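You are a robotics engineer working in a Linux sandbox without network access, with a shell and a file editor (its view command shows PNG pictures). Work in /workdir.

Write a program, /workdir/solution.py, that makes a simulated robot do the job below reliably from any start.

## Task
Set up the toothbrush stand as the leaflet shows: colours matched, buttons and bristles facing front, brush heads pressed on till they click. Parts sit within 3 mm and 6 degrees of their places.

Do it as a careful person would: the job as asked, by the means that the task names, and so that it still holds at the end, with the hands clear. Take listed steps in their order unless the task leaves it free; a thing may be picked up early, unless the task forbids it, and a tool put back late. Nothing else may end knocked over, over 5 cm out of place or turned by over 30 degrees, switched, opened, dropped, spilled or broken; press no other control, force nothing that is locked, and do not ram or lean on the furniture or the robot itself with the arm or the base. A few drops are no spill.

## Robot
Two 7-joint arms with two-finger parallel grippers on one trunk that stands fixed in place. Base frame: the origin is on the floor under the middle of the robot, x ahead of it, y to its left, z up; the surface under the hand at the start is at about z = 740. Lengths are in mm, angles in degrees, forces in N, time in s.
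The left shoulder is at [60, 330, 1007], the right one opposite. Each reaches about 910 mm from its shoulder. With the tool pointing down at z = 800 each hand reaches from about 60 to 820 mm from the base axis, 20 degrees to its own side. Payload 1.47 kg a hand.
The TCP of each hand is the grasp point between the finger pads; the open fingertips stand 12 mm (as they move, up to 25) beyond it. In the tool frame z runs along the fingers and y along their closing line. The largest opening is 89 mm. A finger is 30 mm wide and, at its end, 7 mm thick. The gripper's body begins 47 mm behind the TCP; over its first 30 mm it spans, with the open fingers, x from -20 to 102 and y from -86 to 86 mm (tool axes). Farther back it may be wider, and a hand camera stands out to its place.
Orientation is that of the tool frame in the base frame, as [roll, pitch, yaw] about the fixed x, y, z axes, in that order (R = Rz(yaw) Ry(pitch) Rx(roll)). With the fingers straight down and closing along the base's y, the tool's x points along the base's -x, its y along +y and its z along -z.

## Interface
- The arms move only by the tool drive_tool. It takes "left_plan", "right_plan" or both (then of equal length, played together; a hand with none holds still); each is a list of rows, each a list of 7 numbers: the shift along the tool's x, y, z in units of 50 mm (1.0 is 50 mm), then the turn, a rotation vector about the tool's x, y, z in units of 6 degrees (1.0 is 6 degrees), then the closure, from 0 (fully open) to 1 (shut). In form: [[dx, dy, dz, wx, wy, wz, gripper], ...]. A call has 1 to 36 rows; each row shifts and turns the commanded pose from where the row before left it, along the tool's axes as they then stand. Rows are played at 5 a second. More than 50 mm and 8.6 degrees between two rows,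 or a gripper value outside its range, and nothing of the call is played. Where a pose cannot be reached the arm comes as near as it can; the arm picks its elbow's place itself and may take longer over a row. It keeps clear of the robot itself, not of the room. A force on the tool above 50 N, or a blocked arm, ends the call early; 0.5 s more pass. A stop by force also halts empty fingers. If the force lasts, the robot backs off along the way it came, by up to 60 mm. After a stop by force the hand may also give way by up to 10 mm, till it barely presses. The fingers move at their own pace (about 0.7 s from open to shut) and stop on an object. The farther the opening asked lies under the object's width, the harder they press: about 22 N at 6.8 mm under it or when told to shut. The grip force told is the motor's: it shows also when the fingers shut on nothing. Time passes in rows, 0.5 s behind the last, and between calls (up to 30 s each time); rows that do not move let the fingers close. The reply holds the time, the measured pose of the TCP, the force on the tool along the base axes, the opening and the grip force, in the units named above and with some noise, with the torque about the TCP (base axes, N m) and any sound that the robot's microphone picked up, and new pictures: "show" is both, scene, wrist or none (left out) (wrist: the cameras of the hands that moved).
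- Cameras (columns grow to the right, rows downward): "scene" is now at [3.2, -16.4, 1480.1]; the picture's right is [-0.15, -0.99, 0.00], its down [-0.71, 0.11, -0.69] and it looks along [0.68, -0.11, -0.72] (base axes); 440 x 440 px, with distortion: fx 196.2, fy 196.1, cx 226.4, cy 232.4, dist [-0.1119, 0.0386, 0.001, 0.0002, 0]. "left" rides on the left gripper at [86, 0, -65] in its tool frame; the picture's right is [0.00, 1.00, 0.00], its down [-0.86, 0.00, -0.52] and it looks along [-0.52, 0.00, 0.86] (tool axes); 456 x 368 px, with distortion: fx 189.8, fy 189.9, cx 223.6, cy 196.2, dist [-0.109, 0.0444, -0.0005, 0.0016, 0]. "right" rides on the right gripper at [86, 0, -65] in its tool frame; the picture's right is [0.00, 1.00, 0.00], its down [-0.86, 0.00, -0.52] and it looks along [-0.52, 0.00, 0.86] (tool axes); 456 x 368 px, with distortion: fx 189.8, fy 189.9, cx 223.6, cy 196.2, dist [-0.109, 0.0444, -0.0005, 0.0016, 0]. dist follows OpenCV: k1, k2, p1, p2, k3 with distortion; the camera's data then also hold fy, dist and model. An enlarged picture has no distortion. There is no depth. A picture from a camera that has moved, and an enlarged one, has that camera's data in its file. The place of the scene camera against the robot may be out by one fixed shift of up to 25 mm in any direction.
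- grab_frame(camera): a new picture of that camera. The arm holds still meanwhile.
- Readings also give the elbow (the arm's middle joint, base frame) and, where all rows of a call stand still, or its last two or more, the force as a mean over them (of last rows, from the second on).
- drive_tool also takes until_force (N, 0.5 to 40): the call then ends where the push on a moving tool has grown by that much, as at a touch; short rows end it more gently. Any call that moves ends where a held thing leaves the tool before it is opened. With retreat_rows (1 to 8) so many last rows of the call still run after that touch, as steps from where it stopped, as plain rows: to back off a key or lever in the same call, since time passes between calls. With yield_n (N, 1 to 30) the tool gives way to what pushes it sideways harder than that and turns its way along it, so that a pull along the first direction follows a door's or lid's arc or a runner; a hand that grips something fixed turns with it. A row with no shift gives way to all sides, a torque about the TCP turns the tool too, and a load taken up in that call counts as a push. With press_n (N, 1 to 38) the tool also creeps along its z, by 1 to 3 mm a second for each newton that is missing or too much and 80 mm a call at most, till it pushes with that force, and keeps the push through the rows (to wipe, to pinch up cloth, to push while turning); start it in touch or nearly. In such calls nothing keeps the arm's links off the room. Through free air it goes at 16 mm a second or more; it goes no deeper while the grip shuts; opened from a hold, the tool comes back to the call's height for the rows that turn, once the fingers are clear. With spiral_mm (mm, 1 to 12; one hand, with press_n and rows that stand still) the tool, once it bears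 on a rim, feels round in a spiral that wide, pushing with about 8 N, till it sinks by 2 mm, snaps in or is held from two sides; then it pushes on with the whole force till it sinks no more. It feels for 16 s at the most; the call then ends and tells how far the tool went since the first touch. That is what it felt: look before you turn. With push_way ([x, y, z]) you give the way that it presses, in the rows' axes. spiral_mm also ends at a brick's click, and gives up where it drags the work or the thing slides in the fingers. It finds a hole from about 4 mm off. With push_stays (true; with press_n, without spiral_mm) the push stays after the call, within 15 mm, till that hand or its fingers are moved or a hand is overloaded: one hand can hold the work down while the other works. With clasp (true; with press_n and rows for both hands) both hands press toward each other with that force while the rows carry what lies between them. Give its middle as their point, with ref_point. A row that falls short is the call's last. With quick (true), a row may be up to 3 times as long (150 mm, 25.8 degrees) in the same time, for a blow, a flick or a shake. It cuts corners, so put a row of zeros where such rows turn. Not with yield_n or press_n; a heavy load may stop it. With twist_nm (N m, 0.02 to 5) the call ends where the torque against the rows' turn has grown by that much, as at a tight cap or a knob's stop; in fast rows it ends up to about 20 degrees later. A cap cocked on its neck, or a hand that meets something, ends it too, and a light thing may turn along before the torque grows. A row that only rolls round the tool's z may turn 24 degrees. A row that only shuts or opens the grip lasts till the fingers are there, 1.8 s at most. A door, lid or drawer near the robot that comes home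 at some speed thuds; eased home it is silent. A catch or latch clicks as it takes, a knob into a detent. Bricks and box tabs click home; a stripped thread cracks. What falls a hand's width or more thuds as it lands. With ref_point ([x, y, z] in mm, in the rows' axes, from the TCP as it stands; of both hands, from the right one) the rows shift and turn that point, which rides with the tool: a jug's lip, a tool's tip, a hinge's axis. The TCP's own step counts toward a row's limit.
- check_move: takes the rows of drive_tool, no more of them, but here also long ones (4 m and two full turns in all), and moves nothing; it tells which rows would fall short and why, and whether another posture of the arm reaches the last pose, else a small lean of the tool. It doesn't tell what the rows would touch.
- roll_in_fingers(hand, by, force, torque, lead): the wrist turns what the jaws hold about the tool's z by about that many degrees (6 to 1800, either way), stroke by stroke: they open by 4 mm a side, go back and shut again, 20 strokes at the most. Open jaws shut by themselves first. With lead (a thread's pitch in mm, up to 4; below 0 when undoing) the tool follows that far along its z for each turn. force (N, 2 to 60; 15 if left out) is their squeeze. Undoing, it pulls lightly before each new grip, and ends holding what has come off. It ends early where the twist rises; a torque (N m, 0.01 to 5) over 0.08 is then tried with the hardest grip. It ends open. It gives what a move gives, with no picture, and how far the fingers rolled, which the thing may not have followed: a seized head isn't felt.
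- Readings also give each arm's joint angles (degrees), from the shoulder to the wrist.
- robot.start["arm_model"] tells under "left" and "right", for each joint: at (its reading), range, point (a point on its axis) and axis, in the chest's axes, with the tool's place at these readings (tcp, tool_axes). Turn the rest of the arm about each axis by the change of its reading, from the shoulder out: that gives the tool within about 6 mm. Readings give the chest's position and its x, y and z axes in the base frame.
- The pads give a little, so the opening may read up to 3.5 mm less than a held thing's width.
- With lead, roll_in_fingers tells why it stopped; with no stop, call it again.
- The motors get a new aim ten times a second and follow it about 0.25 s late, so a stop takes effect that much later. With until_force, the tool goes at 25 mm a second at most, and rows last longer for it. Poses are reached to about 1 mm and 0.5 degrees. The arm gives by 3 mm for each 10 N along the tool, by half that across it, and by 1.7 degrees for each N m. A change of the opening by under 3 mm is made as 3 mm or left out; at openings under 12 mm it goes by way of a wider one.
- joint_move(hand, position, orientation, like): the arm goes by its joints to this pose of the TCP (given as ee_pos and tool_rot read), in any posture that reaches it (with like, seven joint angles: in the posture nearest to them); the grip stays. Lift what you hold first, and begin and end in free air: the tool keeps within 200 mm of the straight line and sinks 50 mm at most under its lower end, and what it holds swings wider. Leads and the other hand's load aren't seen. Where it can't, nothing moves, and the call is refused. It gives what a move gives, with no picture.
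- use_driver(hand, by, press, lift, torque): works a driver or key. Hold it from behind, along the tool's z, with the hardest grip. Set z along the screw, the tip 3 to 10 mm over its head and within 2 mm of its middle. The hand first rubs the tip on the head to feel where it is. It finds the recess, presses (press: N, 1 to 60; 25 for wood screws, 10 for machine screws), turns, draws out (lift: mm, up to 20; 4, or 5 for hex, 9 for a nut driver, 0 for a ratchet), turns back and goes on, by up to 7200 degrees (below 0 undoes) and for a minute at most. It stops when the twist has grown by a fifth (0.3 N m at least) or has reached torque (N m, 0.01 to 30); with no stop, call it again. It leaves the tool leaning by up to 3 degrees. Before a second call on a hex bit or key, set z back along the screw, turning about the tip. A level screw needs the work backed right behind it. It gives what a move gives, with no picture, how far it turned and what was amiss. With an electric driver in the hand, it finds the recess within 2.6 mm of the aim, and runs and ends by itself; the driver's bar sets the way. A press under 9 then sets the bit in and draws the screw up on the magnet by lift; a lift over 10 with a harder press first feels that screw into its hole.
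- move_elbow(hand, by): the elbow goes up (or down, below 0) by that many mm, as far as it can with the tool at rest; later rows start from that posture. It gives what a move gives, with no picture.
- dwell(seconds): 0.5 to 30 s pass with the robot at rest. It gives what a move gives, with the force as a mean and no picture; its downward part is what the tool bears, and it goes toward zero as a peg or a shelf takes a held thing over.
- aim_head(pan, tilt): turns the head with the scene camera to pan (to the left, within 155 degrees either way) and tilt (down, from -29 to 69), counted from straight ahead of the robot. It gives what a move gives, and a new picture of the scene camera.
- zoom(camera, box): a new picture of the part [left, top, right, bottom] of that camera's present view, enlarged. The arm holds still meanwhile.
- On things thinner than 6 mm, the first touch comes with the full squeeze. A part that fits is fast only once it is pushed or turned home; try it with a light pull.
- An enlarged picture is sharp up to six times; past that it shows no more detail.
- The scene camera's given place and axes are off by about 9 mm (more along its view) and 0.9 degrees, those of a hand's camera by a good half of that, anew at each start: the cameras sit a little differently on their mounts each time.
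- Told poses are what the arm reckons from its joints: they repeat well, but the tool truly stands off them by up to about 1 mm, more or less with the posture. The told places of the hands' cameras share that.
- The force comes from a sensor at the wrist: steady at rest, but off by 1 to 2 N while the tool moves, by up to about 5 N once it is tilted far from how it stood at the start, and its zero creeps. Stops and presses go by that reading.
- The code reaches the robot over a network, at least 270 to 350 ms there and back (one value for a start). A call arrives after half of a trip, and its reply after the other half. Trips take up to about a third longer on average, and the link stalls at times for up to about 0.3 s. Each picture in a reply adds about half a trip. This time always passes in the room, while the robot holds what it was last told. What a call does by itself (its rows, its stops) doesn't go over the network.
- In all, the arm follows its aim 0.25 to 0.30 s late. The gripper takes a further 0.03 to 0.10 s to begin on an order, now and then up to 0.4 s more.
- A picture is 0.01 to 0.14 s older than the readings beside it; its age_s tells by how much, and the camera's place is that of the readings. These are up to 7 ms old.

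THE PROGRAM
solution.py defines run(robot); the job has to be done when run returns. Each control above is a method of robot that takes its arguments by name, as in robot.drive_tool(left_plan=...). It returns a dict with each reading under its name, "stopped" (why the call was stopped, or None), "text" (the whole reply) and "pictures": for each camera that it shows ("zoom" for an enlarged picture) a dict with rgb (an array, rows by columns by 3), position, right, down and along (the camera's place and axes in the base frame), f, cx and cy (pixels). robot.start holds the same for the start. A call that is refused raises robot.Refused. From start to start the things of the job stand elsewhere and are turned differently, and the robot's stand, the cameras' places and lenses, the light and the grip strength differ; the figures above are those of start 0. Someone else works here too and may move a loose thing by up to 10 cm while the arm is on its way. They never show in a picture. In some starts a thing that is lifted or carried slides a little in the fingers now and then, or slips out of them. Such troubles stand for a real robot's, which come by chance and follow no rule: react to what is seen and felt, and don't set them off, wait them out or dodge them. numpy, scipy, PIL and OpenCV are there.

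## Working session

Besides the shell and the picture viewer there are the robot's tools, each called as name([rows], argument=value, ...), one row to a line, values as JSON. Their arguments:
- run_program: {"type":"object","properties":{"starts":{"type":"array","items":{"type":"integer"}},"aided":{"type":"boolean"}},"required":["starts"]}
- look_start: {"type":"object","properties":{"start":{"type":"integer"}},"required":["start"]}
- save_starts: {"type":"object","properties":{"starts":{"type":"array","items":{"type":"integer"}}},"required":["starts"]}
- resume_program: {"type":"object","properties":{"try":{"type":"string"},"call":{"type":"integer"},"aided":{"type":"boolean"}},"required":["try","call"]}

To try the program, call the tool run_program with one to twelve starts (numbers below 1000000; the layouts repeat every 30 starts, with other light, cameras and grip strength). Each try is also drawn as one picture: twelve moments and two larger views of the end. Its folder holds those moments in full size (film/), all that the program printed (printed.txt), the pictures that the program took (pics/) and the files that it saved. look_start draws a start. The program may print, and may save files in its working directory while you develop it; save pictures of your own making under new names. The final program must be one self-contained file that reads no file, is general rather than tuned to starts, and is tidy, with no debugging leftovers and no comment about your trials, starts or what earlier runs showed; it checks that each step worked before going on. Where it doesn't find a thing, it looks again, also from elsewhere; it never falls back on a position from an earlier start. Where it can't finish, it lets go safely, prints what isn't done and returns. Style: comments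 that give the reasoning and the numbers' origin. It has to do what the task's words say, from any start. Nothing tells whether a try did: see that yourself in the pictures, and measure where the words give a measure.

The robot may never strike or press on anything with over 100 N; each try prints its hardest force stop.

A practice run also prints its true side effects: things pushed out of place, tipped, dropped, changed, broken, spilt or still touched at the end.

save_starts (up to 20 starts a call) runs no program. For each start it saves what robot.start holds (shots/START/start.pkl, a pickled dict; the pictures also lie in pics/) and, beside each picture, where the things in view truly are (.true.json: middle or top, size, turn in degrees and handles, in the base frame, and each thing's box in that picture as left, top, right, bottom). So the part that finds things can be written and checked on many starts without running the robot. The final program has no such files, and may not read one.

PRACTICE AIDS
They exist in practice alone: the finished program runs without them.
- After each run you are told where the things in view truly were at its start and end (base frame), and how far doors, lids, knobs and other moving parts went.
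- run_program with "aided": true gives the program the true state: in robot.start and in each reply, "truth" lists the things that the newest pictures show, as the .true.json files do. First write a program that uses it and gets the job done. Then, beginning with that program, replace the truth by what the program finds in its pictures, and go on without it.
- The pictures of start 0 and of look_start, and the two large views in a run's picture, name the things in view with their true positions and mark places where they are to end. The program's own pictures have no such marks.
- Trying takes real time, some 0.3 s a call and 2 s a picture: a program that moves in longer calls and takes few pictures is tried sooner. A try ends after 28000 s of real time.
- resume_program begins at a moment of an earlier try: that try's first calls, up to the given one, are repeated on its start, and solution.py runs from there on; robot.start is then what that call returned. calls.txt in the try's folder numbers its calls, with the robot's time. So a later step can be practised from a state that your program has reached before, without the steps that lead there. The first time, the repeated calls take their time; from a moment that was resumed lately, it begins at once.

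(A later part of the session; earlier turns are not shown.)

```bash
cd /workdir; cat src/f_scene.py src/g_find.py
```

```text
# ---------------------------------------------------------------- the scene: moving in it

RIMS = 757.0             # the trays' rims, sockets and pedestals reach no higher
CRUISE = 945.0           # from this height the fingers clear a handle, wherever it has been put


class Scene:
    """What is known to stand where, and moves that keep clear of it."""

    def __init__(self, robot):
        self.robot = robot
        self.arms = [Arm(robot, "right"), Arm(robot, "left")]
        self.parts = all_parts()
        self.top = stand_top()
        self.stand = None
        self.fixed = np.vstack([STAND_BODY.skin(8.0), self.top[-1].skin(5.0), LEAFLET.skin(15.0)])

    def placed(self, but=()):
        return [part for part in self.parts if part.sure and part not in but]

    def others(self, *but):
        """What can hide a part from a camera."""
        things = [(part.pieces, part.pose) for part in self.placed(but)]
        return things + [([STAND_BODY, LEAFLET], self.stand)]

    def cloud(self, *but):
        return np.vstack([carry(self.stand, self.fixed)]
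                         + [carry(part.pose, part.cloud) for part in self.placed(but)])

    @staticmethod
    def room(pieces, pose, cloud):
        """The gap between pieces and a cloud of points, up to 30 mm; below 0 they overlap."""
        local = carry(inverse(pose), cloud)
        gap = 30.0
        for piece in pieces:
            near = local[norm(local - piece.middle) < piece.radius + gap]
            if len(near):
                gap = min(gap, (near @ piece.faces[:, :3].T + piece.faces[:, 3]).max(1).min())
        return gap

    @staticmethod
    def lowest(pieces, pose):
        return min(carry(pose, piece.points)[:, 2].min() for piece in pieces)

    def route(self, arm, goal):
        """Up, across and down to the goal. An empty hand crosses high. A load crosses as low
        as is clear, since a part that slips should fall little; a detour past the stand's
        front may allow a lower way."""
        start = arm.aim
        cloud = self.cloud(arm.load)
        hand = hand_pieces(round(arm.opening))
        load = arm.load.pieces if arm.load else []

        def clear(pose):
            solids = [(hand, pose)] + ([(load, pose @ arm.held)] if load else [])
            return arm.stretch(pose) > 200 and all(self.lowest(*solid) > RIMS + 3 and self.room(*solid, cloud) > 9
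                                                   for solid in solids)

        def crossing(z, ahead):
            ends = [placed_at(pose, (*pose[:2, 3], max(z, pose[2, 3]))) for pose in (start, goal)]
            if not ahead:
                return ends
            return [ends[0], *(placed_at(pose, (self.stand[0, 3] - ahead, pose[1, 3], z)) for pose in ends), ends[1]]

        hop = norm(start[:2, 3] - goal[:2, 3]) < 25
        for z in np.arange(min(start[2, 3], goal[2, 3]) if load or hop else CRUISE, 1200, 12.0):
            for ahead in (0, 80) if load else (0,):
                corners = crossing(z, ahead)
                if all(clear(pose) for a, b in zip(corners, corners[1:]) for pose in [a] + arm.path(a, b, 15.0)):
                    return corners + [goal]
        raise Setback("no clear way")

    def make_way(self, arm):
        for other in self.arms:
            if other is not arm and norm(other.tool[:3, 3] - other.park[:3, 3]) > 20:
                self.follow(other, self.route(other, other.park))

    def travel(self, arm, goal):
        self.make_way(arm)
        route = self.route(arm, goal)
        # Once the upper arm has rolled this far, the shoulder soon meets a limit.
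        if (abs(arm.joints[2]) > 75 and not arm.load) or not arm.can_follow(*route):
            self.straighten(arm)
            route = self.route(arm, goal)
            if not arm.can_follow(*route):
                raise Setback("out of reach")
        self.follow(arm, route)

    def straighten(self, arm):
        self.follow(arm, self.route(arm, arm.park))
        arm.straighten()

    def follow(self, arm, route, **options):
        stopped = arm.move(*route, **options)
        if stopped:
            raise Setback(stopped)

    def view_of(self, arm, point, distance, yaw, slant=0):
        """A tool pose whose camera looks at a point from a distance, with about that heading
        and tilt. The point lies 18 degrees off the tool's axis, well clear of the fingers."""
        cloud = self.cloud()
        options = []
        for swing in range(-180, 180, 15):
            for tilt in range(-45, 46, 15):
                pose = shift(*point) @ facing(yaw + swing, tilt) @ turn(y=-18) @ shift(z=-distance) @ turn(y=18)
                pose = pose @ shift(*-np.array(CAMERA_PLACE))
                options.append((arm.strain(pose) + abs(swing) / 30 + abs(tilt - slant) / 30, pose))
        for cost, pose in sorted(options, key=lambda option: option[0]):
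            hand = hand_pieces(round(arm.opening))
            if cost < np.inf and self.lowest(hand, pose) > RIMS + 25 and all(
                    self.room(hand, shift(z=up) @ pose, cloud) > 15 for up in (0, 40, 80, 120)):
                return pose
        raise Setback("no place to look from")

    def observe(self, arm, points, distance, yaw, slant=0, margin=10.0):
        points = np.array(points, float)
        self.travel(arm, self.view_of(arm, (points.min(0) + points.max(0)) / 2, distance, yaw, slant))
        return arm.look(points, margin)

    def find_stand(self, arm):
        """Looks over the table from on high until the stand's top is made out."""
        keys = [("bright", (x, y, 0)) for x, y in ((30, -95), (30, 95), (32, 0), (85, 55), (-20, -36))]
        rests = [shift(z=STAND_TOP) @ turn(z=yaw) for yaw in range(-45, 46, 3)]
        for x, y in ((420, 60), (420, -60), (380, 250)):
            self.follow(arm, [shift(x, y * arm.sign, 1100) @ facing(10 * arm.sign)])
            views = [arm.look([(400, -230, STAND_TOP), (400, 260, STAND_TOP), (720, 0, STAND_TOP)] if y == 60 else None)]
            for pose in search(self.top, keys, rests, level_grid((300, 780), (-450, 300), 3), views, slack=3)[:1]:
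                pose, found = fit(self.top, pose, views, (10, 10, 10, 1, 1, 4), 5)
                if found > 0.55:
                    self.stand = shift(*pose[:2, 3], STAND_TOP) @ turn(z=yaw_of(pose))
                    return
        raise Setback("the stand is not in sight")

    def look_at_stand(self, arm):
        """The stand is light enough to slide. Follows it, with all that is on it."""
        view = self.observe(arm, carry(self.stand, STAND_BODY.points), 240, 10 * arm.sign, slant=30)
        others = [(part.pieces, part.pose) for part in self.placed() if not isinstance(part, Pan)]
        stand, found = fit(self.top, self.stand, [view], (12, 12, 0.01, 0.01, 0.01, 3), 12, others)
        if found < 0.55:
            raise Setback("the stand has moved")
        for part in self.parts:
            if part.done:
                part.pose = stand @ inverse(self.stand) @ part.pose
        self.stand = stand
        return view

    def calibrate(self, arm, first):
        """Fits the camera's mount and the stand's place together. Opposite headings tell a
        shifted camera from a shifted stand, two distances tell a tilted camera from a
        shifted one, and a sideways move tells a rolled camera from a turned stand."""
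        corners = carry(self.stand, self.top[0].points)
        middle = corners.mean(0)
        views = []
        for distance, yaw, aside in ((280, 15, 150), (280, 15, -40), (170, 15, 0), (190, 180, 0), (290, 180, 0)):
            point = middle + [0, aside * arm.sign, 0]
            self.travel(arm, self.view_of(arm, point, distance, yaw * arm.sign))
            views.append(arm.look(corners, 8))
        stand = self.stand

        def place(values, view):
            return view.camera @ inverse(nudge(values[6:])) @ inverse(view.camera) @ stand @ nudge(values[:6])

        spreads = (10, 10, 0.01, 0.01, 0.01, 3) + (6, 6, 6, 0.6, 0.6, 0.6)
        values, found = adjust(self.top, views, place, spreads, 12, pitch=3, worth=200)
        if found < 0.7:
            raise Setback("the stand is not clear in the pictures")
        arm.mount = arm.mount @ nudge(values[6:])
        if first:
            self.stand = stand @ nudge(values[:6])
        else:
            arm.bias = stand @ inverse(nudge(values[:6])) @ inverse(stand)
            arm.tool, arm.aim = arm.bias @ arm.tool, arm.bias @ arm.aim


# ---------------------------------------------------------------- the scene: finding the parts

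SOCKETS = [box(None, (-2000, 2000), (-2000, 2000), (700, RIMS))], np.eye(4)
UPRIGHT = 20.0           # a part that leans less than this is gripped as if it stood
SEEN = 0.6               # the share of its outline that must fit for a part to count as seen


def apart(a, b, point=(0, 0, 0)):
    """How far a point moves between two poses, and by how much they differ in turn."""
    return norm(carry(a, point) - carry(b, point)), norm(rotation_of(inverse(a) @ b))


class Finder(Scene):
    def screens(self, part, pose):
        """What can hide the part in that pose."""
        standing = part.socketed and lean_of(pose) < UPRIGHT and TABLE + 1.5 < pose[2, 3] < RIMS - 5
        return self.others(part) + [SOCKETS] * int(standing)

    def measure(self, part, pose, views, reach=4.0, rise=2.0):
        """Fits a part near a pose, with the freedom that its support leaves it."""
        spin = 10.0 if part.period else 0.01
        pieces, about = part.pieces, pose
        if lean_of(pose) > UPRIGHT:
            spreads, about = (4, 4, rise, 6, 6, spin), placed_at(pose, carry(pose, part.middle))
        elif apart(pose, self.seat(part))[0] > 7:                    # on a level surface
            spreads = (4, 4, rise, *[0.05 if lean_of(pose) < 1 else 6] * 2, spin)
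        elif isinstance(part, Pan):                                  # in its slot only the tab shows
            pieces, spreads = pieces[1:], (4, 0.5, 0.3, 0.05, 0.05, 0.3)
        else:                                                        # in or on its seat
            spreads = (part.play, part.play, 3, 1.5, 1.5, spin)
        return fit(pieces, pose, views, spreads, reach, self.screens(part, pose), about)

    def confirm(self, part, views, **options):
        pose, found = self.measure(part, part.pose, views, **options)
        part.sure = found > SEEN
        if part.sure:
            part.pose = pose
        return part.sure

    def seek(self, part, views, centre, span, fallen):
        """Searches the views for the part, standing or fallen, within a span of a point."""
        places = level_grid((centre[0] - span, centre[0] + span), (centre[1] - span, centre[1] + span), 2.0)
        local = carry(inverse(self.stand), places)
        on_stand = (np.abs(local[:, 0] - 34) < 64) & (np.abs(local[:, 1]) < 115)
        levels = [((TABLE + TRAY) / 2, places[~on_stand]), (STAND_TOP, places[on_stand])]
        if isinstance(part, Ring) and not fallen:
            levels.append((PEDESTAL, places[~on_stand]))
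        rests = part.fallen() if fallen else part.standing()
        starts = [] if fallen else [self.seat(part)]
        for z, spots in levels:
            if len(spots):
                others = self.screens(part, shift(z=z) @ rests[0]) if rests else []
                ranked = search(part.pieces, part.keys, [shift(z=z) @ rest for rest in rests], spots, views, others)
                starts += [pose for pose in ranked[:40] if self.is_free(part, pose)][:4]
        best = SEEN
        for start in starts:
            pose, found = self.measure(part, start, views)
            if found > best and self.is_free(part, pose):
                best, part.pose, part.sure, part.faced = found, pose, True, False
        return part.sure

    def is_free(self, part, pose):
        """Whether no other part is known to take up that room."""
        middle = carry(pose, part.cloud).mean(0, keepdims=True)
        return all(self.room(other.pieces, other.pose, middle) > 0
                   for other in self.placed((part, part.host, part.base)))

    def seat(self, part, stand=None):
        """The part's place: on its host where that stands now, or else on the stand."""
        stand = self.stand if stand is None else stand
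        if part.host is None or not part.host.done:
            return stand @ part.home
        return part.host.pose @ inverse(part.host.home) @ part.home

    def survey(self, x, y, again=0):
        """Looks at the table around a point of the stand's frame from three sides, other
        ones each time it is asked again, and brings the loose parts' places up to date."""
        centre = carry(self.stand, (x, y, 0))
        arm = self.arms[int(centre[1] > 0)]
        corners = [centre + (i * 140, j * 140, z - STAND_TOP) for i in (-1, 1) for j in (-1, 1) for z in (TABLE, 790)]
        views = [self.observe(arm, corners, 330, (yaw + 45 * again) * arm.sign, margin=0)
                 for yaw in (20, 110, 200)]
        self.take_stock(views, centre)

    def take_stock(self, views, centre):
        loose = [part for part in self.parts if not part.done]
        for part in loose:
            if part.sure and np.abs(part.pose[:2, 3] - centre[:2]).max() < 150 and not self.confirm(part, views):
                part.upset = True
        # Tall parts first: once known, they explain what they hide of the others.
        missing = sorted((part for part in loose if not part.sure), key=lambda part: -part.height)
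        for fallen in (False, True):
            for part in missing:
                if not part.sure and (part.upset or not fallen) and self.seek(part, views, centre, 200, fallen):
                    self.settle(part, views)

    def settle(self, part, views):
        """Reads from the views what the outline leaves open."""
        others = self.screens(part, part.pose)
        if part.upset and part.end_up(views, others):
            part.upset = False
        if lean_of(part.pose) < UPRIGHT:
            part.faced |= part.face(views, others)

    def ground(self, part, views):
        """One view leaves the distance vague, so the part is put on the level it stands on
        and fitted there. The tray is favoured over the table, which lies 4 mm lower."""
        bottom = self.lowest(part.pieces, part.pose)
        levels = [TABLE, TRAY, STAND_TOP] + [PEDESTAL] * isinstance(part, Ring)
        level = min(levels, key=lambda z: abs(z - bottom - 0.7))
        if abs(level - bottom) < 3.5:
            part.pose = self.measure(part, shift(z=level - bottom) @ part.pose, views, reach=3.0, rise=0.1)[0]

    def close_look(self, part):
        """Looks at one part from two sides, obliquely, to settle what a survey left open."""
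        points = carry(part.pose, part.points)
        arm = self.arms[int(points[0, 1] > 0)]
        axis = part.pose[:3, 0 if lean_of(part.pose) < UPRIGHT or lean_of(part.pose) > 135 else 2]
        heading = np.degrees(np.arctan2(axis[1], axis[0]))
        views = [self.observe(arm, points, 150 + part.height / 2, heading + yaw, slant=15) for yaw in (0, 180)]
        if not self.confirm(part, views):
            raise Setback("it is no longer where it was")
        self.settle(part, views)

    def all_in_place(self, arm, centre):
        """Whether the loose parts around a point still stand where they were last seen."""
        near = [part for part in self.placed() if not part.done and norm(part.pose[:2, 3] - centre[:2]) < 170]
        view = arm.look(np.vstack([carry(part.pose, part.points) for part in near]), 8)
        for part in near:
            outline = Outline(part.pieces, part.pose, view, self.screens(part, part.pose))
            if len(outline.points) > 0.6 * outline.whole and self.measure(part, part.pose, [view], 3.0)[1] < 0.4:
                return False
        return True

    def survey_near(self, point, again=0):
        self.survey(*np.clip(carry(inverse(self.stand), point)[:2], (-90, -480), (20, 480)), again)

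    def find(self, part):
        """Surveys first where the part was last, then ever farther from there."""
        areas = [(-10, 290), (-10, -290), (-70, 0), (-100, 480), (-100, -480), (170, 420), (170, -420)]
        last = carry(self.stand, (-10, 290 * part.side, 0)) if part.pose is None else part.pose[:3, 3]
        areas.sort(key=lambda area: norm(carry(self.stand, (*area, 0))[:2] - last[:2]))
        for again in range(2):
            for area in [None] + areas:
                try:
                    self.survey(*area, again) if area else self.survey_near(last, again)
                except Setback:
                    continue
                if part.sure:
                    return
                part.upset = True
        raise Lost("it is nowhere to be seen")
```

```bash
cd /workdir; cat src/h_job.py src/i_run.py; cat dev/rec.py resume.py
```

```text
# ---------------------------------------------------------------- the job: grips

GAP = 12.0               # how far short of its first touch a carried part stops


class Planner(Finder):
    def floor(self, part, pose):
        """The height of the surface that the fingers must not touch beside the part."""
        bottom = self.lowest(part.pieces, pose)
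        return bottom if abs(bottom - STAND_TOP) < 4 else min(bottom, TRAY)

    def grasp(self, part, contact, attitude, width, bite):
        """The tool's pose in the part's frame, raised where the fingers would touch down."""
        tool = shift(*carry(part.pose, contact)) @ attitude @ shift(z=bite - finger_reach(width))
        lift = self.floor(part, part.pose) + 0.7 - self.lowest(finger_pieces(width), tool)
        return inverse(part.pose) @ shift(z=max(lift, 0)) @ tool

    def crowding(self, tool, opening, cloud):
        """A cost for the hand's lack of room at a pose and on the way up from it."""
        hand = hand_pieces(round(opening))
        over_table = abs(tool[1, 3] - self.stand[1, 3]) < 60          # no tray lies before the stand
        if self.lowest(hand[2:], tool) < (TABLE + 8 if over_table else RIMS - 3):
            return np.inf
        room = min(self.room(hand, shift(z=up) @ tool, cloud) for up in (0, 15, 30, 50, 75, 100, 130))
        return 4 * ramp(room, 8, 0.5) if room > 0.5 else np.inf

    def plan(self, part, moves, opening):
        """Of the (cost, grasp, goals) moves, each goal a (cost, pose) pair, the easiest that
        an arm can make with room for its hand at both ends: (arm, grasp, goal), or None."""
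        cloud = self.cloud(part, part.host)
        options = []
        for arm in self.arms:
            for index, (cost, grasp, goals) in enumerate(moves):
                pick = part.pose @ grasp
                cost += arm.strain(pick) + arm.strain(shift(z=60) @ pick) + 0.7 * (arm.sign != part.side)
                if cost < np.inf and self.room(HAND, grasp, part.cloud) > 3:
                    for extra, goal in goals:
                        place = goal @ grasp
                        extra += abs(arm.roll(place) - arm.roll(pick)) / 200 + arm.strain(shift(z=35) @ place)
                        heapq.heappush(options, (cost + extra, len(options), False, arm, index, goal))
        at_pick, count, refusals = {}, len(options), 0
        while options and options[0][0] < np.inf and refusals < 12:
            cost, _, roomy, arm, index, goal = heapq.heappop(options)
            grasp = moves[index][1]
            pick, place = part.pose @ grasp, goal @ grasp
            if not roomy:        # the dear check is made only when the option's turn has come
                if index not in at_pick:
                    at_pick[index] = self.crowding(pick, opening, cloud)
                if at_pick[index] < np.inf:
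                    count += 1
                    cost += at_pick[index] + self.crowding(place, opening, cloud)
                    heapq.heappush(options, (cost, count, True, arm, index, goal))
                continue
            self.make_way(arm)
            if abs(arm.joints[2]) > 75 or refusals == 4:
                self.straighten(arm)
            way = [shift(z=up) @ pose for pose, up in ((pick, 100), (pick, 0), (pick, 60), (place, 50), (place, 0))]
            if arm.can_follow(*way):
                return arm, grasp, goal
            refusals += 1
        return None

    def plan_home(self, part):
        period = 15 if not part.period else part.alike
        goals = [(0.0, self.seat(part) @ turn(z=yaw)) for yaw in range(0, 360, period)]
        attitude = placed_at(part.pose, (0, 0, 0))
        moves = [(cost + abs(tilt) / 10, self.grasp(part, part.contact, attitude @ facing(yaw, tilt), part.width, part.bite), goals)
                 for yaw, cost in part.grips.items() for tilt in range(-24, 25, 8)]
        return self.plan(part, moves, part.width + part.leeway + 2)

    def free_spots(self, part):
        """(cost, point) pairs on the bare table before the stand, clear of the pan's tab."""
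        cloud = self.cloud(part)
        spots = carry(self.stand, [(x, y, TABLE - STAND_TOP) for x in (-105, -135) for y in (0, -50, 50)])
        return [(2 * ramp(gap, 70, 30) + k / 20, spot) for k, spot in enumerate(spots)
                for gap in [norm(cloud[:, :2] - spot[:2]).min()] if gap > 30]

    def spot_goals(self, part, attitude, step=30):
        return [(cost, shift(*spot) @ part.grounded(turn(z=yaw) @ attitude))
                for cost, spot in self.free_spots(part) for yaw in range(0, 360, step)]

    def plan_stand_up(self, part):
        """A quarter turn about the closing line, with the hand tilted one way before and the
        other way after it. Where that is out of reach, the part is first laid elsewhere.
        Also returns the width across the grip."""
        axis = part.pose[:3, 2]
        attitude = placed_at(part.pose, (0, 0, 0))
        lying = lean_of(part.pose) < 135
        headings = [np.degrees(np.arctan2(axis[1], axis[0]))] if lying else yaw_of(part.pose) + np.arange(0, 360, 90)
        for quarter in (True, False):
            moves, widths = [], []
            for heading in headings:
                closing = turn(z=heading)[:3, 1]
                angle = 0 if not quarter else lean_of(part.pose) if lying else 90
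                goals = self.spot_goals(part, turn(*-angle * closing) @ attitude)
                band = part.cloud[np.abs(part.cloud[:, 2] - part.waist) < 12]
                widths.append(np.ptp(carry(attitude, band) @ closing))
                for tilt in (-30, -38, -45, -53, -60) if quarter else (0, -15, 15):
                    for flip in (0, 180):
                        tool = facing(heading, tilt) @ turn(z=flip)
                        grasp = self.grasp(part, (0, 0, part.waist), tool, widths[-1], 9.0)
                        # After the turn the fingers must not reach below the part either.
                        sunk = TABLE + 0.7 - self.lowest(finger_pieces(widths[-1]), goals[0][1] @ grasp)
                        grasp = inverse(goals[0][1]) @ shift(z=max(sunk, 0)) @ goals[0][1] @ grasp
                        moves.append((abs(tilt + 42 * quarter) / 20, grasp, goals))
            choice = self.plan(part, moves, max(widths) + 14)
            if choice:
                return *choice, max(widths)
        raise Setback("it lies where no grip has room")


# ---------------------------------------------------------------- the job: steps

class Job(Planner):
    def approach(self, arm, part, grasp, opening, wary):
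        """Looks at the part from just above the grip. True if it lies as planned for."""
        planned = part.pose
        tool = planned @ grasp
        top = carry(planned, part.points)[:, 2].max()
        above = shift(z=top + 18 - self.lowest(finger_pieces(opening), tool)) @ tool
        arm.closure = 1 - opening / FULL_OPENING
        if wary:
            self.travel(arm, placed_at(above, (*above[:2, 3], max(above[2, 3], self.route(arm, above)[-2][2, 3]))))
            if not self.all_in_place(arm, planned[:3, 3]):
                self.survey_near(planned[:3, 3])
                if not part.sure or apart(planned, part.pose, part.middle)[0] > 10:
                    raise Setback("it has been moved")
                return False
        self.travel(arm, above)
        views = [arm.look(carry(planned, part.points), 14)]
        if not self.confirm(part, views, reach=5.0):
            raise Setback("it is no longer where it was")
        self.settle(part, views)
        self.ground(part, views)
        distance, angle = apart(planned, part.pose, grasp[:3, 3])
        return distance < 6 and angle < 12

    def pick(self, arm, part, grasp, width):
        tool = part.pose @ grasp
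        self.follow(arm, [placed_at(tool, (*tool[:2, 3], arm.aim[2, 3] - 5))])
        stopped = arm.move(tool, step=4, until_force=4)
        if stopped and arm.tool[2, 3] - tool[2, 3] > 2.5:
            part.sure = False
            raise Setback("the fingers met something")
        arm.grip(0)
        if abs(arm.opening - width) > 3.5 + width / 20:
            part.sure = False
            raise Setback("the fingers closed on something else")
        held = inverse(arm.tool) @ part.pose
        arm.load, arm.held = part, shift(y=-carry(held, part.contact)[1]) @ held   # the fingers centre it
        part.pose, part.sure = None, False

    def in_hand(self, arm, view, jolted=False):
        """Measures the held part again. One view hardly tells a slide from a swing; a
        hanging part slides, and swings only if it has met something."""
        part = arm.load
        about = placed_at(turn(z=yaw_of(view.tool)), carry(view.tool, (0, 0, finger_reach(arm.opening) - 8)))
        swing = 3.0 if jolted or isinstance(part, Pan) else 0.3
        spreads = (1.0 if swing > 1 else 0.3, 0.5, 3, 0.3, swing, 2 if isinstance(part, Handle) else 0.2)
        best = 0.3
        for slide, angle in ((0, 0), (5, 0), (10, 0), (16, 0), (2, 8), (2, -8), (10, 8), (10, -8)):
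            start = about @ shift(z=-slide) @ turn(y=angle) @ inverse(about) @ view.tool @ arm.held
            wider = np.maximum(spreads, (0, 0, 0, 0, abs(angle) / 2, 0))
            pose, found = fit(part.pieces, start, [view], wider, 3, self.others(), about)
            if found > best + 0.15:
                best, held = found, inverse(view.tool) @ pose
            if best > 0.75:
                break
        if best > 0.3:
            arm.held = held

    def aim_at_seat(self, arm, part, goal, jolted):
        """Measures the held part and its place in one picture, so that the errors of arm and
        camera drop out. Returns the tool's pose that puts the part in its place."""
        pose = arm.tool @ arm.held
        lower = part.points[part.points[:, 2] < part.contact[2] + 10]
        mouth = shift(*-part.travel * self.way(part)) @ goal
        points = np.vstack([carry(pose, lower), carry(pose, [part.contact]), mouth[:3, 3]]
                           + ([goal[:3, 3] - 12 * UP] if part.host else []))
        view = arm.look(points, 12 if part.host else 22)
        self.in_hand(arm, view, jolted)
        others = self.others(part.host) + [(part.pieces, view.tool @ arm.held)]
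        if part.host:
            host = part.host
            about = placed_at(host.pose, goal[:3, 3])
            pose, found = fit(host.pieces, host.pose, [view], (1.5, 1.5, 0.2, 0.2, 0.2, 0.5), 2.5, others, about)
            if found > 0.3:
                host.pose = pose
            seat = self.seat(part)
        else:
            about = shift(*mouth[:3, 3])
            stand, found = fit(self.top, self.stand, [view], (0.7, 0.7, 0.1, 0.01, 0.01, 0.1), 1.5, others, about)
            seat = self.seat(part, stand if found > 0.3 else self.stand)
        spin = yaw_of(view.tool @ arm.held) - yaw_of(seat)
        spin -= wrap(spin, part.alike) if part.period else 0
        return seat @ turn(z=spin) @ inverse(arm.held)

    def way(self, part):
        return self.stand[:3, :3] @ part.way

    def insert(self, arm, part, goal):
        way = self.way(part)

        def short(by):
            return shift(*offset - by * way) @ seated

        def remaining():
            return (seated[:3, 3] - arm.tool[:3, 3]) @ way

        for attempt, offset in enumerate(part.tries):
            if attempt % 2 == 0:
                seated = self.aim_at_seat(arm, part, goal, jolted=attempt > 0)
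            # Corrections under 0.7 mm are ignored by an arm at rest, so they are made on the way.
            for gap in (8, 5, 2):
                self.follow(arm, [short(part.travel + gap)], step=5, trust=0.5)
            before = np.inf
            while 1.5 < remaining() < before - 1.5:          # a brush with the wall may stop it too
                before = remaining()
                self.check_hold(arm, arm.move(short(-part.excess), step=1.0, until_force=part.push))
            if isinstance(part, Head) and remaining() < 15:
                self.click(arm, short, remaining)
            if remaining() < part.slack:
                return
            self.follow(arm, [shift(*-(part.travel + GAP - remaining()) * way) @ arm.aim], step=8)
        raise Setback("it does not go in")

    def click(self, arm, short, remaining):
        arm.heard = ""
        for force in (8, 14, 20, 26, 32):
            self.check_hold(arm, arm.move(short(-10), step=0.6, until_force=force))
            if "click" in arm.heard:
                break

    def check_hold(self, arm, stopped):
        if stopped and "left the tool" in stopped:
            raise Setback(stopped)

    def release(self, arm, leeway):
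        """Lets go, rises and looks whether the part has stayed as it was held."""
        part = arm.load
        part.pose, part.sure = arm.tool @ arm.held, True
        arm.load = None
        arm.grip(arm.opening + leeway)
        top = carry(part.pose, part.points)[:, 2].max()
        rise = top + 18 - self.lowest(finger_pieces(arm.opening), arm.tool)
        self.follow(arm, [shift(z=rise) @ arm.aim], step=15)
        view = self.look_at_stand(arm) if isinstance(part, Pan) else arm.look(carry(part.pose, part.points), 14)
        if not self.confirm(part, [view]):
            part.upset = True
            raise Setback("it did not stay")

    def set_down(self, arm, goal):
        """Carries the held part to a resting pose on the table and lowers it till it bears."""
        part = arm.load
        self.travel(arm, shift(z=22) @ goal @ inverse(arm.held))
        self.in_hand(arm, arm.look(carry(arm.tool @ arm.held, part.points), 12))
        tool = goal @ inverse(arm.held)
        self.follow(arm, [shift(z=10) @ tool], step=10)
        self.check_hold(arm, arm.move(shift(z=-4) @ tool, step=1.0, until_force=2.5))
        arm.held = inverse(arm.tool) @ placed_at(goal, (arm.tool @ arm.held)[:3, 3])
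        self.release(arm, 16)

    def at_home(self, part):
        seat = self.seat(part)
        distance = apart(part.pose, placed_at(part.pose, seat[:3, 3]))[0]
        spin = abs(wrap(yaw_of(part.pose) - yaw_of(self.stand), part.alike)) if part.period else 0
        return distance < 2.4 and spin < 4.5 and lean_of(part.pose) < 4.5

    def stand_up(self, part):
        for attempt in range(4):
            arm, grasp, goal, width = self.plan_stand_up(part)
            if self.approach(arm, part, grasp, width + 12, wary=False):
                break
        self.pick(arm, part, grasp, width)
        self.set_down(arm, goal)

    def bring_home(self, part):
        for attempt in range(4):
            choice = self.plan_home(part)
            if choice is None:
                raise Setback("no grip suits both its place and its seat")
            arm, grasp, goal = choice
            if self.approach(arm, part, grasp, part.width + part.leeway, wary=attempt == 0):
                break
        self.pick(arm, part, grasp, part.width)
        hover = shift(*-(part.travel + GAP) * self.way(part)) @ goal @ grasp
        way, left = self.way(part), hover[:3, 3] - arm.tool[:3, 3]
        if norm(np.cross(left, way)) < 8 and left @ way < 0:         # it is part way in
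            self.follow(arm, [shift(*(left @ way) * way) @ arm.aim, hover], step=8)
        else:
            self.travel(arm, hover)
        self.insert(arm, part, goal)
        self.release(arm, part.leeway)

    def recover(self, part):
        """Empties and raises the hands after a setback."""
        for arm in self.arms:
            if arm.load and arm.opening > 3:
                try:
                    pose = arm.tool @ arm.held
                    attitude = turn(z=yaw_of(pose)) if lean_of(pose) < UPRIGHT else placed_at(pose, (0, 0, 0))
                    goals = self.spot_goals(part, attitude)
                    self.set_down(arm, min(goals, key=lambda goal: goal[0] + arm.strain(goal[1] @ inverse(arm.held))
                                           + apart(goal[1], pose)[1] / 100)[1])
                except Setback as setback:
                    print(f"{part.name}: {setback}")
            if arm.load:
                part.pose, part.upset = arm.tool @ arm.held, True
                arm.load = None
            if arm.closure == 1:
                arm.grip(arm.opening + 16)
            if arm.tool[2, 3] < CRUISE:
                arm.move(placed_at(arm.tool, (*arm.tool[:2, 3], CRUISE)), step=15)

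    def install(self, part):
        for _ in range(1):
            try:
                if not part.sure:
                    self.find(part)
                if part.upset or not (part.faced or lean_of(part.pose) > UPRIGHT):
                    self.close_look(part)
                if lean_of(part.pose) > UPRIGHT:
                    self.stand_up(part)
                    continue
                if not self.at_home(part):
                    self.bring_home(part)
                if self.at_home(part):
                    part.done = True
                    return
            except Setback as setback:
                print(f"{part.name}: {setback}")
                self.recover(part)

    def prepare(self):
        for arm in self.arms:
            self.follow(arm, [placed_at(arm.tool, (*arm.tool[:2, 3], 1080)), placed_at(arm.tool, arm.park[:3, 3])])
            arm.straighten()
        self.find_stand(self.arms[0])
        for arm in self.arms[::-1]:
            self.calibrate(arm, first=arm is self.arms[1])
            self.survey(-10, 290 * arm.sign)
def run(robot):
    job = Job(robot)
    job.prepare()
    for part in job.parts:
        if not part.done:
            job.install(part)
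import pickle as _pickle, time as _time, traceback as _tb, copy as _copy, re as _re
np.set_printoptions(suppress=True,linewidth=200,precision=2)
_VIEWS=[]; _STATES=[]; _LOG=open('log.txt','w'); _G=dict(n=0,depth=0,truth=[],t=0,job=None)
def L(*a): print('  '*_G['depth']+' '.join(str(x) for x in a),file=_LOG,flush=True)
def six(p): return None if p is None else np.r_[p[:3,3],rotation_of(p)]
def _state():
    j=_G['job']
    return dict(stand=j.stand,parts=[(p.pose,p.sure,p.faced,p.done,p.upset) for p in j.parts],arms=[(a.mount,a.bias,j.parts.index(a.load) if a.load else None,a.held,a.tool,a.aim,a.opening) for a in j.arms])
_oldinit=View.__init__
def _init(self,picture,arm):
    _oldinit(self,picture,arm); self.n=len(_VIEWS)
    _VIEWS.append(dict(pic={**picture,'rgb':cv2.imencode('.png',picture['rgb'])[1]},side=arm.side,tool=arm.tool.copy(),opening=arm.opening,mount=arm.mount.copy(),bias=arm.bias,state=_state(),truth=_G['truth'],call=_G['n']))
    L('view',self.n,'call',_G['n'])
View.__init__=_init
def _save(**kw):
    j=_G['job']; _pickle.dump(dict(views=_VIEWS,mounts={a.side:a.mount for a in j.arms},stand=j.stand,final=_state(),states=_STATES,**kw),open('rec.pkl','wb'))
class _Proxy:
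    def __init__(s,r): s.r=r; s.start=r.start
    def __getattr__(s,name):
        def call(**kw):
            _G['n']+=1
            out=getattr(s.r,name)(**kw)
            _G['t']=out.get('t',_G['t'])
            if out.get('truth'):
                t=out['truth']; _G['truth']=t['things'] if isinstance(t,dict) else t
            if name=='check_move':
                if 'fall short' in out['text']: L('#',_G['n'],'check:',out['text'][:200].replace('\n',' | '))
            elif name!='zoom':
                side=kw.get('hand') or ('left' if 'left_plan' in kw else 'right')
                opts={k:v for k,v in kw.items() if k in('until_force','press_n','spiral_mm')}
                extra=[l for l in out['text'].split('\n') if not _re.match(r'(t:|left_|right_|left joints|right joints|chest|head pan|stopped|truth|$)',l)]
                L('#',_G['n'],'t',_G['t'],name[:5],side[0],len(kw.get(side+'_plan',[])),opts or '',np.array(out[side+'_ee_pos']),'F',np.array(out[side+'_force']),'w',out[side+'_gripper_width'],_re.sub(r'\(\w+ hand\): the force on the tool changed.*|; the commanded.*','',out['stopped'] or ''),' | '.join(extra)[:300])
            return out
        return call
_NAMES={'pan':'drip pan','tube':'paste tube','timer':'sand timer','beaker':'beaker','handle':'toothbrush handle','ring':'name ring','head':'brush head','hood':'bristle hood'}
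def _true(part,pose):
    if pose is None or not _G['truth']: return ''
    key=_NAMES[type(part).__name__.lower()]; c=carry(pose,part.middle)
    ts=[t for t in _G['truth'] if key in t['name'] and 'centre' in t]
    if not ts: return 'true: -'
    t=min(ts,key=lambda t:norm(np.array(t['centre'])-c))
    return 'mine-true %s dyaw %.1f tilt %s'%(c-t['centre'],wrap(yaw_of(pose)-t['yaw']-90),t['tilt'])
def _fmt(x):
    if isinstance(x,np.ndarray) and x.shape==(4,4): return str(six(x))
    if isinstance(x,Part): return x.name
    if isinstance(x,Arm): return x.side
    if isinstance(x,View): return 'v%d'%x.n
    if isinstance(x,(list,tuple)): return '('+','.join(_fmt(y) for y in x[:5])+')'
    if isinstance(x,float): return '%.2f'%x
    return str(x)[:60]
def _trace(name,args=True,after=None):
    old=getattr(Job,name)
    def new(self,*a,**k):
        L('>',name,*([_fmt(x) for x in a] if args else [_fmt(x) for x in a if isinstance(x,(Part,Arm))])); _G['depth']+=1; t0=_time.process_time()
        try: out=old(self,*a,**k)
        except Exception as e:
            _G['depth']-=1; L('<',name,'RAISED',repr(e)); raise
        _G['depth']-=1; dt=_time.process_time()-t0
        extra=after(self,*a) if after else ''
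        if out is not None or extra or dt>3: L('<',name,_fmt(out),extra,'cpu %.1f'%dt if dt>1 else '')
        return out
    setattr(Job,name,new)
def _pp(self,part,*a):
    return '' if part.pose is None else 'pose %s yaw %.1f %s'%(six(part.pose),yaw_of(part.pose),_true(part,part.pose))
def _rel(self,part,*a):
    return '' if part.pose is None else 'off seat %s | off home %s'%(six(inverse(self.seat(part))@part.pose),six(inverse(self.stand@part.home)@part.pose))
for _n,_a,_f in (('install',1,None),('find',1,None),('survey',1,None),('seek',0,_pp),('confirm',0,_pp),('approach',0,None),('pick',0,lambda s,arm,*a:'held %s'%six(arm.held)),
        ('in_hand',0,lambda s,arm,v,*a:'held %s %s'%(six(arm.held),_true(arm.load,v.tool@arm.held))),('aim_at_seat',0,None),('insert',0,None),('click',0,None),('release',0,None),('at_home',0,_rel),('plan',0,None),
        ('calibrate',1,lambda s,arm:'mount %s bias %s stand %s'%(six(arm.mount),six(arm.bias),six(s.stand))),('stand_up',0,None),('put_down',0,None),('recover',0,None),('inspect',0,None),('close_look',0,None),('all_in_place',0,None),('ground',0,_pp),('set_down',0,None),('straighten',0,None),('look_at_stand',0,lambda s,arm:str(six(s.stand)))):
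    if hasattr(Job,_n): _trace(_n,_a,_f)
_oldfit=fit
def fit(*a,**k):
    pose,found=_oldfit(*a,**k); _G['found']=found
    if _G.get('fits'): L('fit',six(inverse(a[1])@pose),'%.2f'%found)
    return pose,found
def _loud(name):
    old=getattr(Job,name)
    def new(self,*a,**k):
        was=_G.get('fits'); _G['fits']=1
        try: return old(self,*a,**k)
        finally: _G['fits']=was
    setattr(Job,name,new)
_loud('aim_at_seat'); _loud('confirm')
_oldjob=Job.__init__
def _jinit(self,robot): _G['job']=self; _oldjob(self,_Proxy(robot))
Job.__init__=_jinit
_oldinstall=Job.install
def _install(self,part):
    _STATES.append((part.name,_G['n'],_state(),[(a.closure,{k:v for k,v in a.lens.items() if k!='rgb'}) for a in self.arms])); return _oldinstall(self,part)
Job.install=_install
_oldsurvey=Job.survey
def _survey(self,*a):
    _G['surveys']=_G.get('surveys',0)+1
    if _G['surveys']>_G.get('max',3): raise RuntimeError('too many surveys')
    return _oldsurvey(self,*a)
Job.survey=_survey
_oldrun=globals().get('run')
def run(robot):
    try: _oldrun(robot)
    except Exception: print(_tb.format_exc()); L(_tb.format_exc())
    _save(); L('cpu',_time.process_time(),'t',_G['t'])
"""resume.py RUN 'part name' [extra dev files]: builds a solution.py that resumes at that part; prints the call number"""
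import sys,pickle,base64,subprocess,glob
d=pickle.load(open(glob.glob(f'/workdir/runs/{sys.argv[1]}*/rec.pkl')[0],'rb'))
name,n,st,ex=[s for s in d['states'] if sys.argv[2] in s[0]][0]
open('/workdir/dev/_resume.py','w').write(f'''
import base64 as _b64
_ST,_EX=_pickle.loads(_b64.b64decode({base64.b64encode(pickle.dumps((st,ex)))!r}))
_arminit=Arm.__init__
def _ainit(self,robot,side):
    robot.start.setdefault('pictures',{{}})[side]=dict(_EX[int(side=='left')][1],rgb=np.zeros((368,456,3))); _arminit(self,robot,side)
Arm.__init__=_ainit
def _prepare(self):
    self.stand=_ST['stand']; _G['n']={n}
    for p,s in zip(self.parts,_ST['parts']): p.pose,p.sure,p.faced,p.done,p.upset=s[:5]
    for a,s,e in zip(self.arms,_ST['arms'],_EX):
        a.mount,a.bias,l,a.held,a.tool,a.aim,a.opening=s[:7]; a.closure=e[0]
Job.prepare=_prepare
''')
subprocess.run(['python3','/workdir/build.py','dev/rec.py','dev/_resume.py']+sys.argv[3:]); print(name,'call',n)
```

View /workdir/runs/016_start3/film.png

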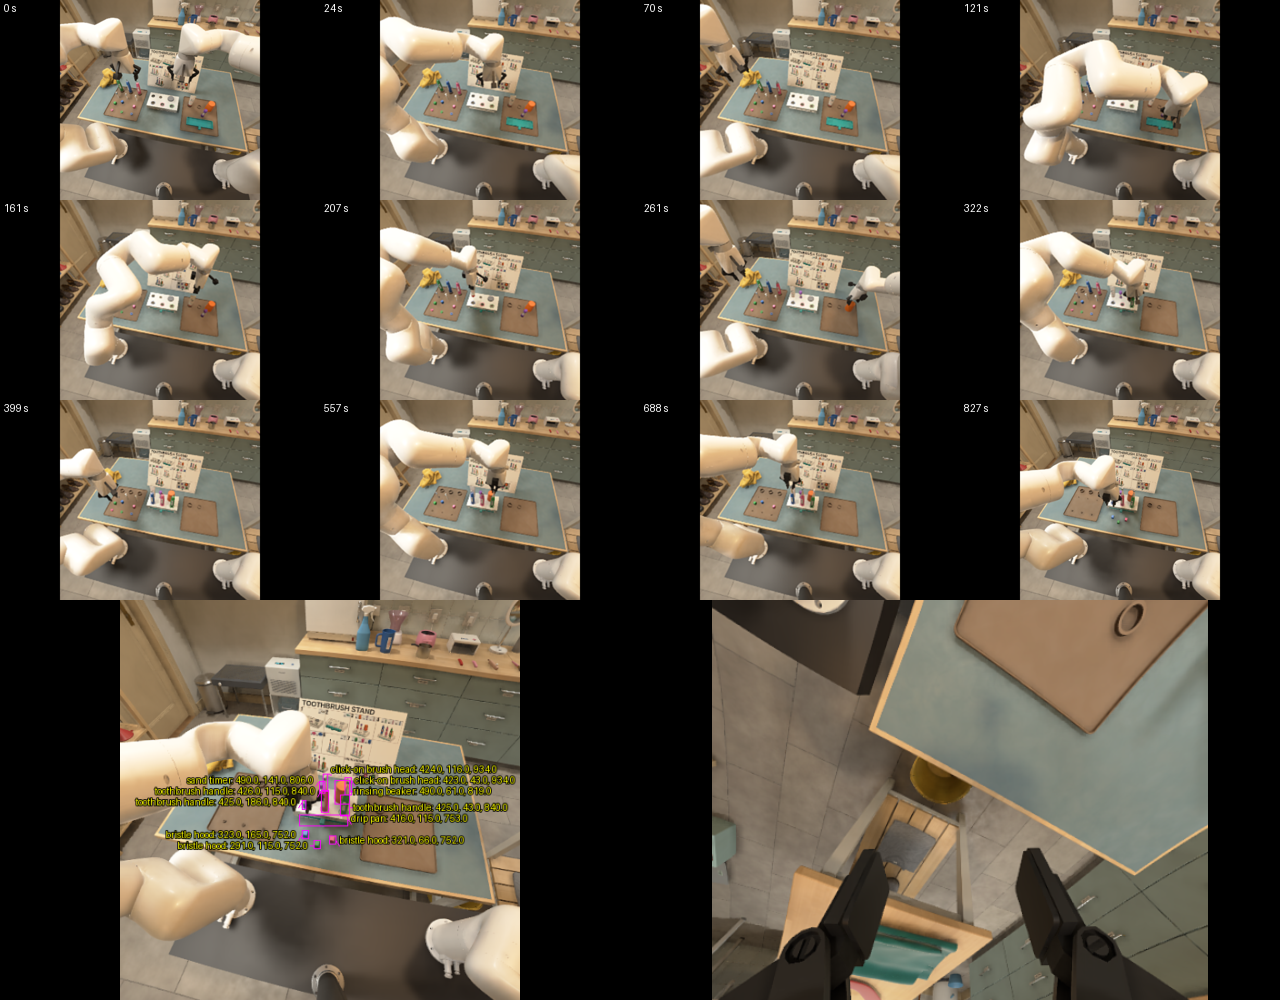

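```bash
cd /workdir; cut -c1-230 runs/016_start3/log.txt | sed -n 1,75p
```

```text
> install green handle's brush head
  > at_home green handle's brush head
  < at_home False off seat [  18.11  282.57 -151.63    0.28   -0.41   -0.15] | off home [  18.67  282.16 -153.62    0.02    0.01   -0.4 ] 
  > plan green handle's brush head
  < plan (left,[ -2.     0.    72.88 180.    -0.    -0.  ],[427.65  44.2  897.39  -0.25   0.42  -0.36])  
  > approach left green handle's brush head
    # 293 t 521.2 drive l 9  [444.4 326.6 957.5] F [ 0.1  0.1 -0.2] w 24.3  
    > all_in_place left
      view 0 call 294
    < all_in_place True  
    # 296 t 523.9 drive l 5  [444.5 325.7 859.3] F [ 0.   0.2 -0.4] w 24.3  
    view 1 call 297
    > confirm green handle's brush head
      fit [ 0.19  0.22 -0.11 -0.    0.    0.75] 0.97
    < confirm True pose [446.63 326.2  744.28   0.02   0.01   0.24] yaw 0.2 mine-true [1.83 0.18 0.18] dyaw 0.2 tilt 0 
    > ground green handle's brush head
    < ground None pose [446.47 326.22 744.     0.02   0.01   0.33] yaw 0.3 mine-true [ 1.67  0.2  -0.1 ] dyaw 0.3 tilt 0 
  < approach True  
  > pick left green handle's brush head
    # 298 t 525.8 drive l 1  [444.2 325.9 854.3] F [-0.1  0.1 -0.1] w 24.3  
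    # 299 t 528.6 drive l 10 {'until_force': 4} [445.  325.8 817.4] F [ 0.   0.2 -0.4] w 24.3  
    # 300 t 530.0 drive l 2  [445.  325.8 817.6] F [ 0.1  0.2 -0.2] w 10.9  
  < pick None held [  1.21   0.08  73.6  179.91  -0.37   0.32] 
  # 302 t 537.1 drive l 14  [ 425.9   44.6 1001.5] F [ 0.1  0.2 -0.4] w 10.9  
  > insert left green handle's brush head
    > aim_at_seat left green handle's brush head
      view 2 call 303
      > in_hand left
        fit [ 0.12  0.88 -0.23 -0.11 -0.06 -0.  ] 0.89
      < in_hand None held [  1.33  -0.8   73.84 179.81  -0.36   0.22] mine-true [ 1.32  1.26 -0.44] dyaw -0.1 tilt 1 
      fit [-1.72  0.63  0.02  0.05  0.01 -0.  ] 0.95
    < aim_at_seat [424.97  43.96 971.26 179.98  -0.94  -0.44]  
    # 304 t 538.7 drive l 1  [425.4  43.9 998. ] F [ 0.   0.3 -0.4] w 10.9  
    # 305 t 539.8 drive l 1  [425.5  44.1 996.1] F [ 0.1  0.3 -0.5] w 10.9  
    # 306 t 540.8 drive l 1  [424.4  44.  992.1] F [ 0.3  0.3 -0.3] w 10.9  
    # 307 t 543.9 drive l 24 {'until_force': 3.0} [425.1  43.8 984.4] F [0.1 0.3 0. ] w 10.9 stopped in row 12  
    # 308 t 545.6 drive l 16 {'until_force': 3.0} [425.4  43.4 984.2] F [0.2 0.4 0.1] w 10.9 stopped in row 4  
    > click left
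      # 309 t 551.0 drive l 36 {'until_force': 8} [425.3  43.9 976.5] F [0.3 0.2 0.5] w 10.9 stopped in row 23  
      # 310 t 557.1 drive l 26 {'until_force': 14} [426.   43.1 971.7] F [0.4 0.4 0. ] w 10.9 stopped in row 26  heard: snap
      # 311 t 561.5 drive l 18 {'until_force': 20} [425.3  42.5 971.5] F [-0.3  1.4 16.2] w 10.9  
      # 312 t 565.9 drive l 18 {'until_force': 26} [427.3  42.1 971.3] F [-1.8  1.6 32.4] w 10.9  
      # 313 t 570.4 drive l 18 {'until_force': 32} [427.   42.7 966. ] F [-0.2  1.1 37.9] w 10.9  
  > release left
    # 314 t 572.8 drive l 2  [426.9  42.8 966.5] F [ 0.3  0.2 -0.3] w 24.3  
    # 315 t 574.2 drive l 3  [421.9  46.7 979.8] F [ 0.   0.3 -0.7] w 24.3  
  < release RAISED Setback('the arm fell short')
  > recover green handle's brush head
< install None  cpu 4.1
> install pink handle's brush head
  > at_home pink handle's brush head
  < at_home False off seat [  -1.76  291.2  -152.75    0.17   -0.18    2.99] | off home [  18.65  290.19 -153.81   -0.      0.02   -1.13] 
  > plan pink handle's brush head
  < plan (left,[  -2.     -0.     72.88 -180.      0.      0.  ],[427.39 115.92 897.84  -0.17   0.2   -4.23])  
  > approach left pink handle's brush head
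    # 318 t 578.4 drive l 12  [ 444.4  407.3 1003.7] F [-0.1  0.5 -0.4] w 24.3  
    > all_in_place left
      view 3 call 319
    < all_in_place True  
    # 321 t 581.4 drive l 6  [444.6 406.4 858.3] F [ 0.1  0.2 -0.4] w 24.3  
    view 4 call 322
    > confirm pink handle's brush head
      fit [-0.4   0.39  0.11 -0.   -0.    1.27] 0.96
    < confirm True pose [446.18 406.42 744.31  -0.     0.02   0.03] yaw 0.0 mine-true [1.39 1.42 0.21] dyaw 0.0 tilt 0 
    > ground pink handle's brush head
    < ground None pose [446.   406.43 744.    -0.01   0.02   0.15] yaw 0.1 mine-true [ 1.21  1.43 -0.09] dyaw 0.1 tilt 0 
  < approach True  
  > pick left pink handle's brush head
    # 323 t 583.2 drive l 1  [444.1 406.3 854. ] F [ 0.1  0.3 -0.4] w 24.3  
    # 324 t 586.0 drive l 10 {'until_force': 4} [444.1 406.3 816.2] F [-0.1  0.3 -0.5] w 24.3  
    # 325 t 587.4 drive l 2  [444.4 406.3 816.5] F [ 0.  -0.2 -0.5] w 10.9  
  < pick None held [  1.98   0.02  72.49 179.99   0.24  -0.44] 
  # 327 t 596.3 drive l 20  [ 425.8  116.4 1002.3] F [-0.1  0.2 -0.4] w 10.9  
  > insert left pink handle's brush head
    > aim_at_seat left pink handle's brush head
```

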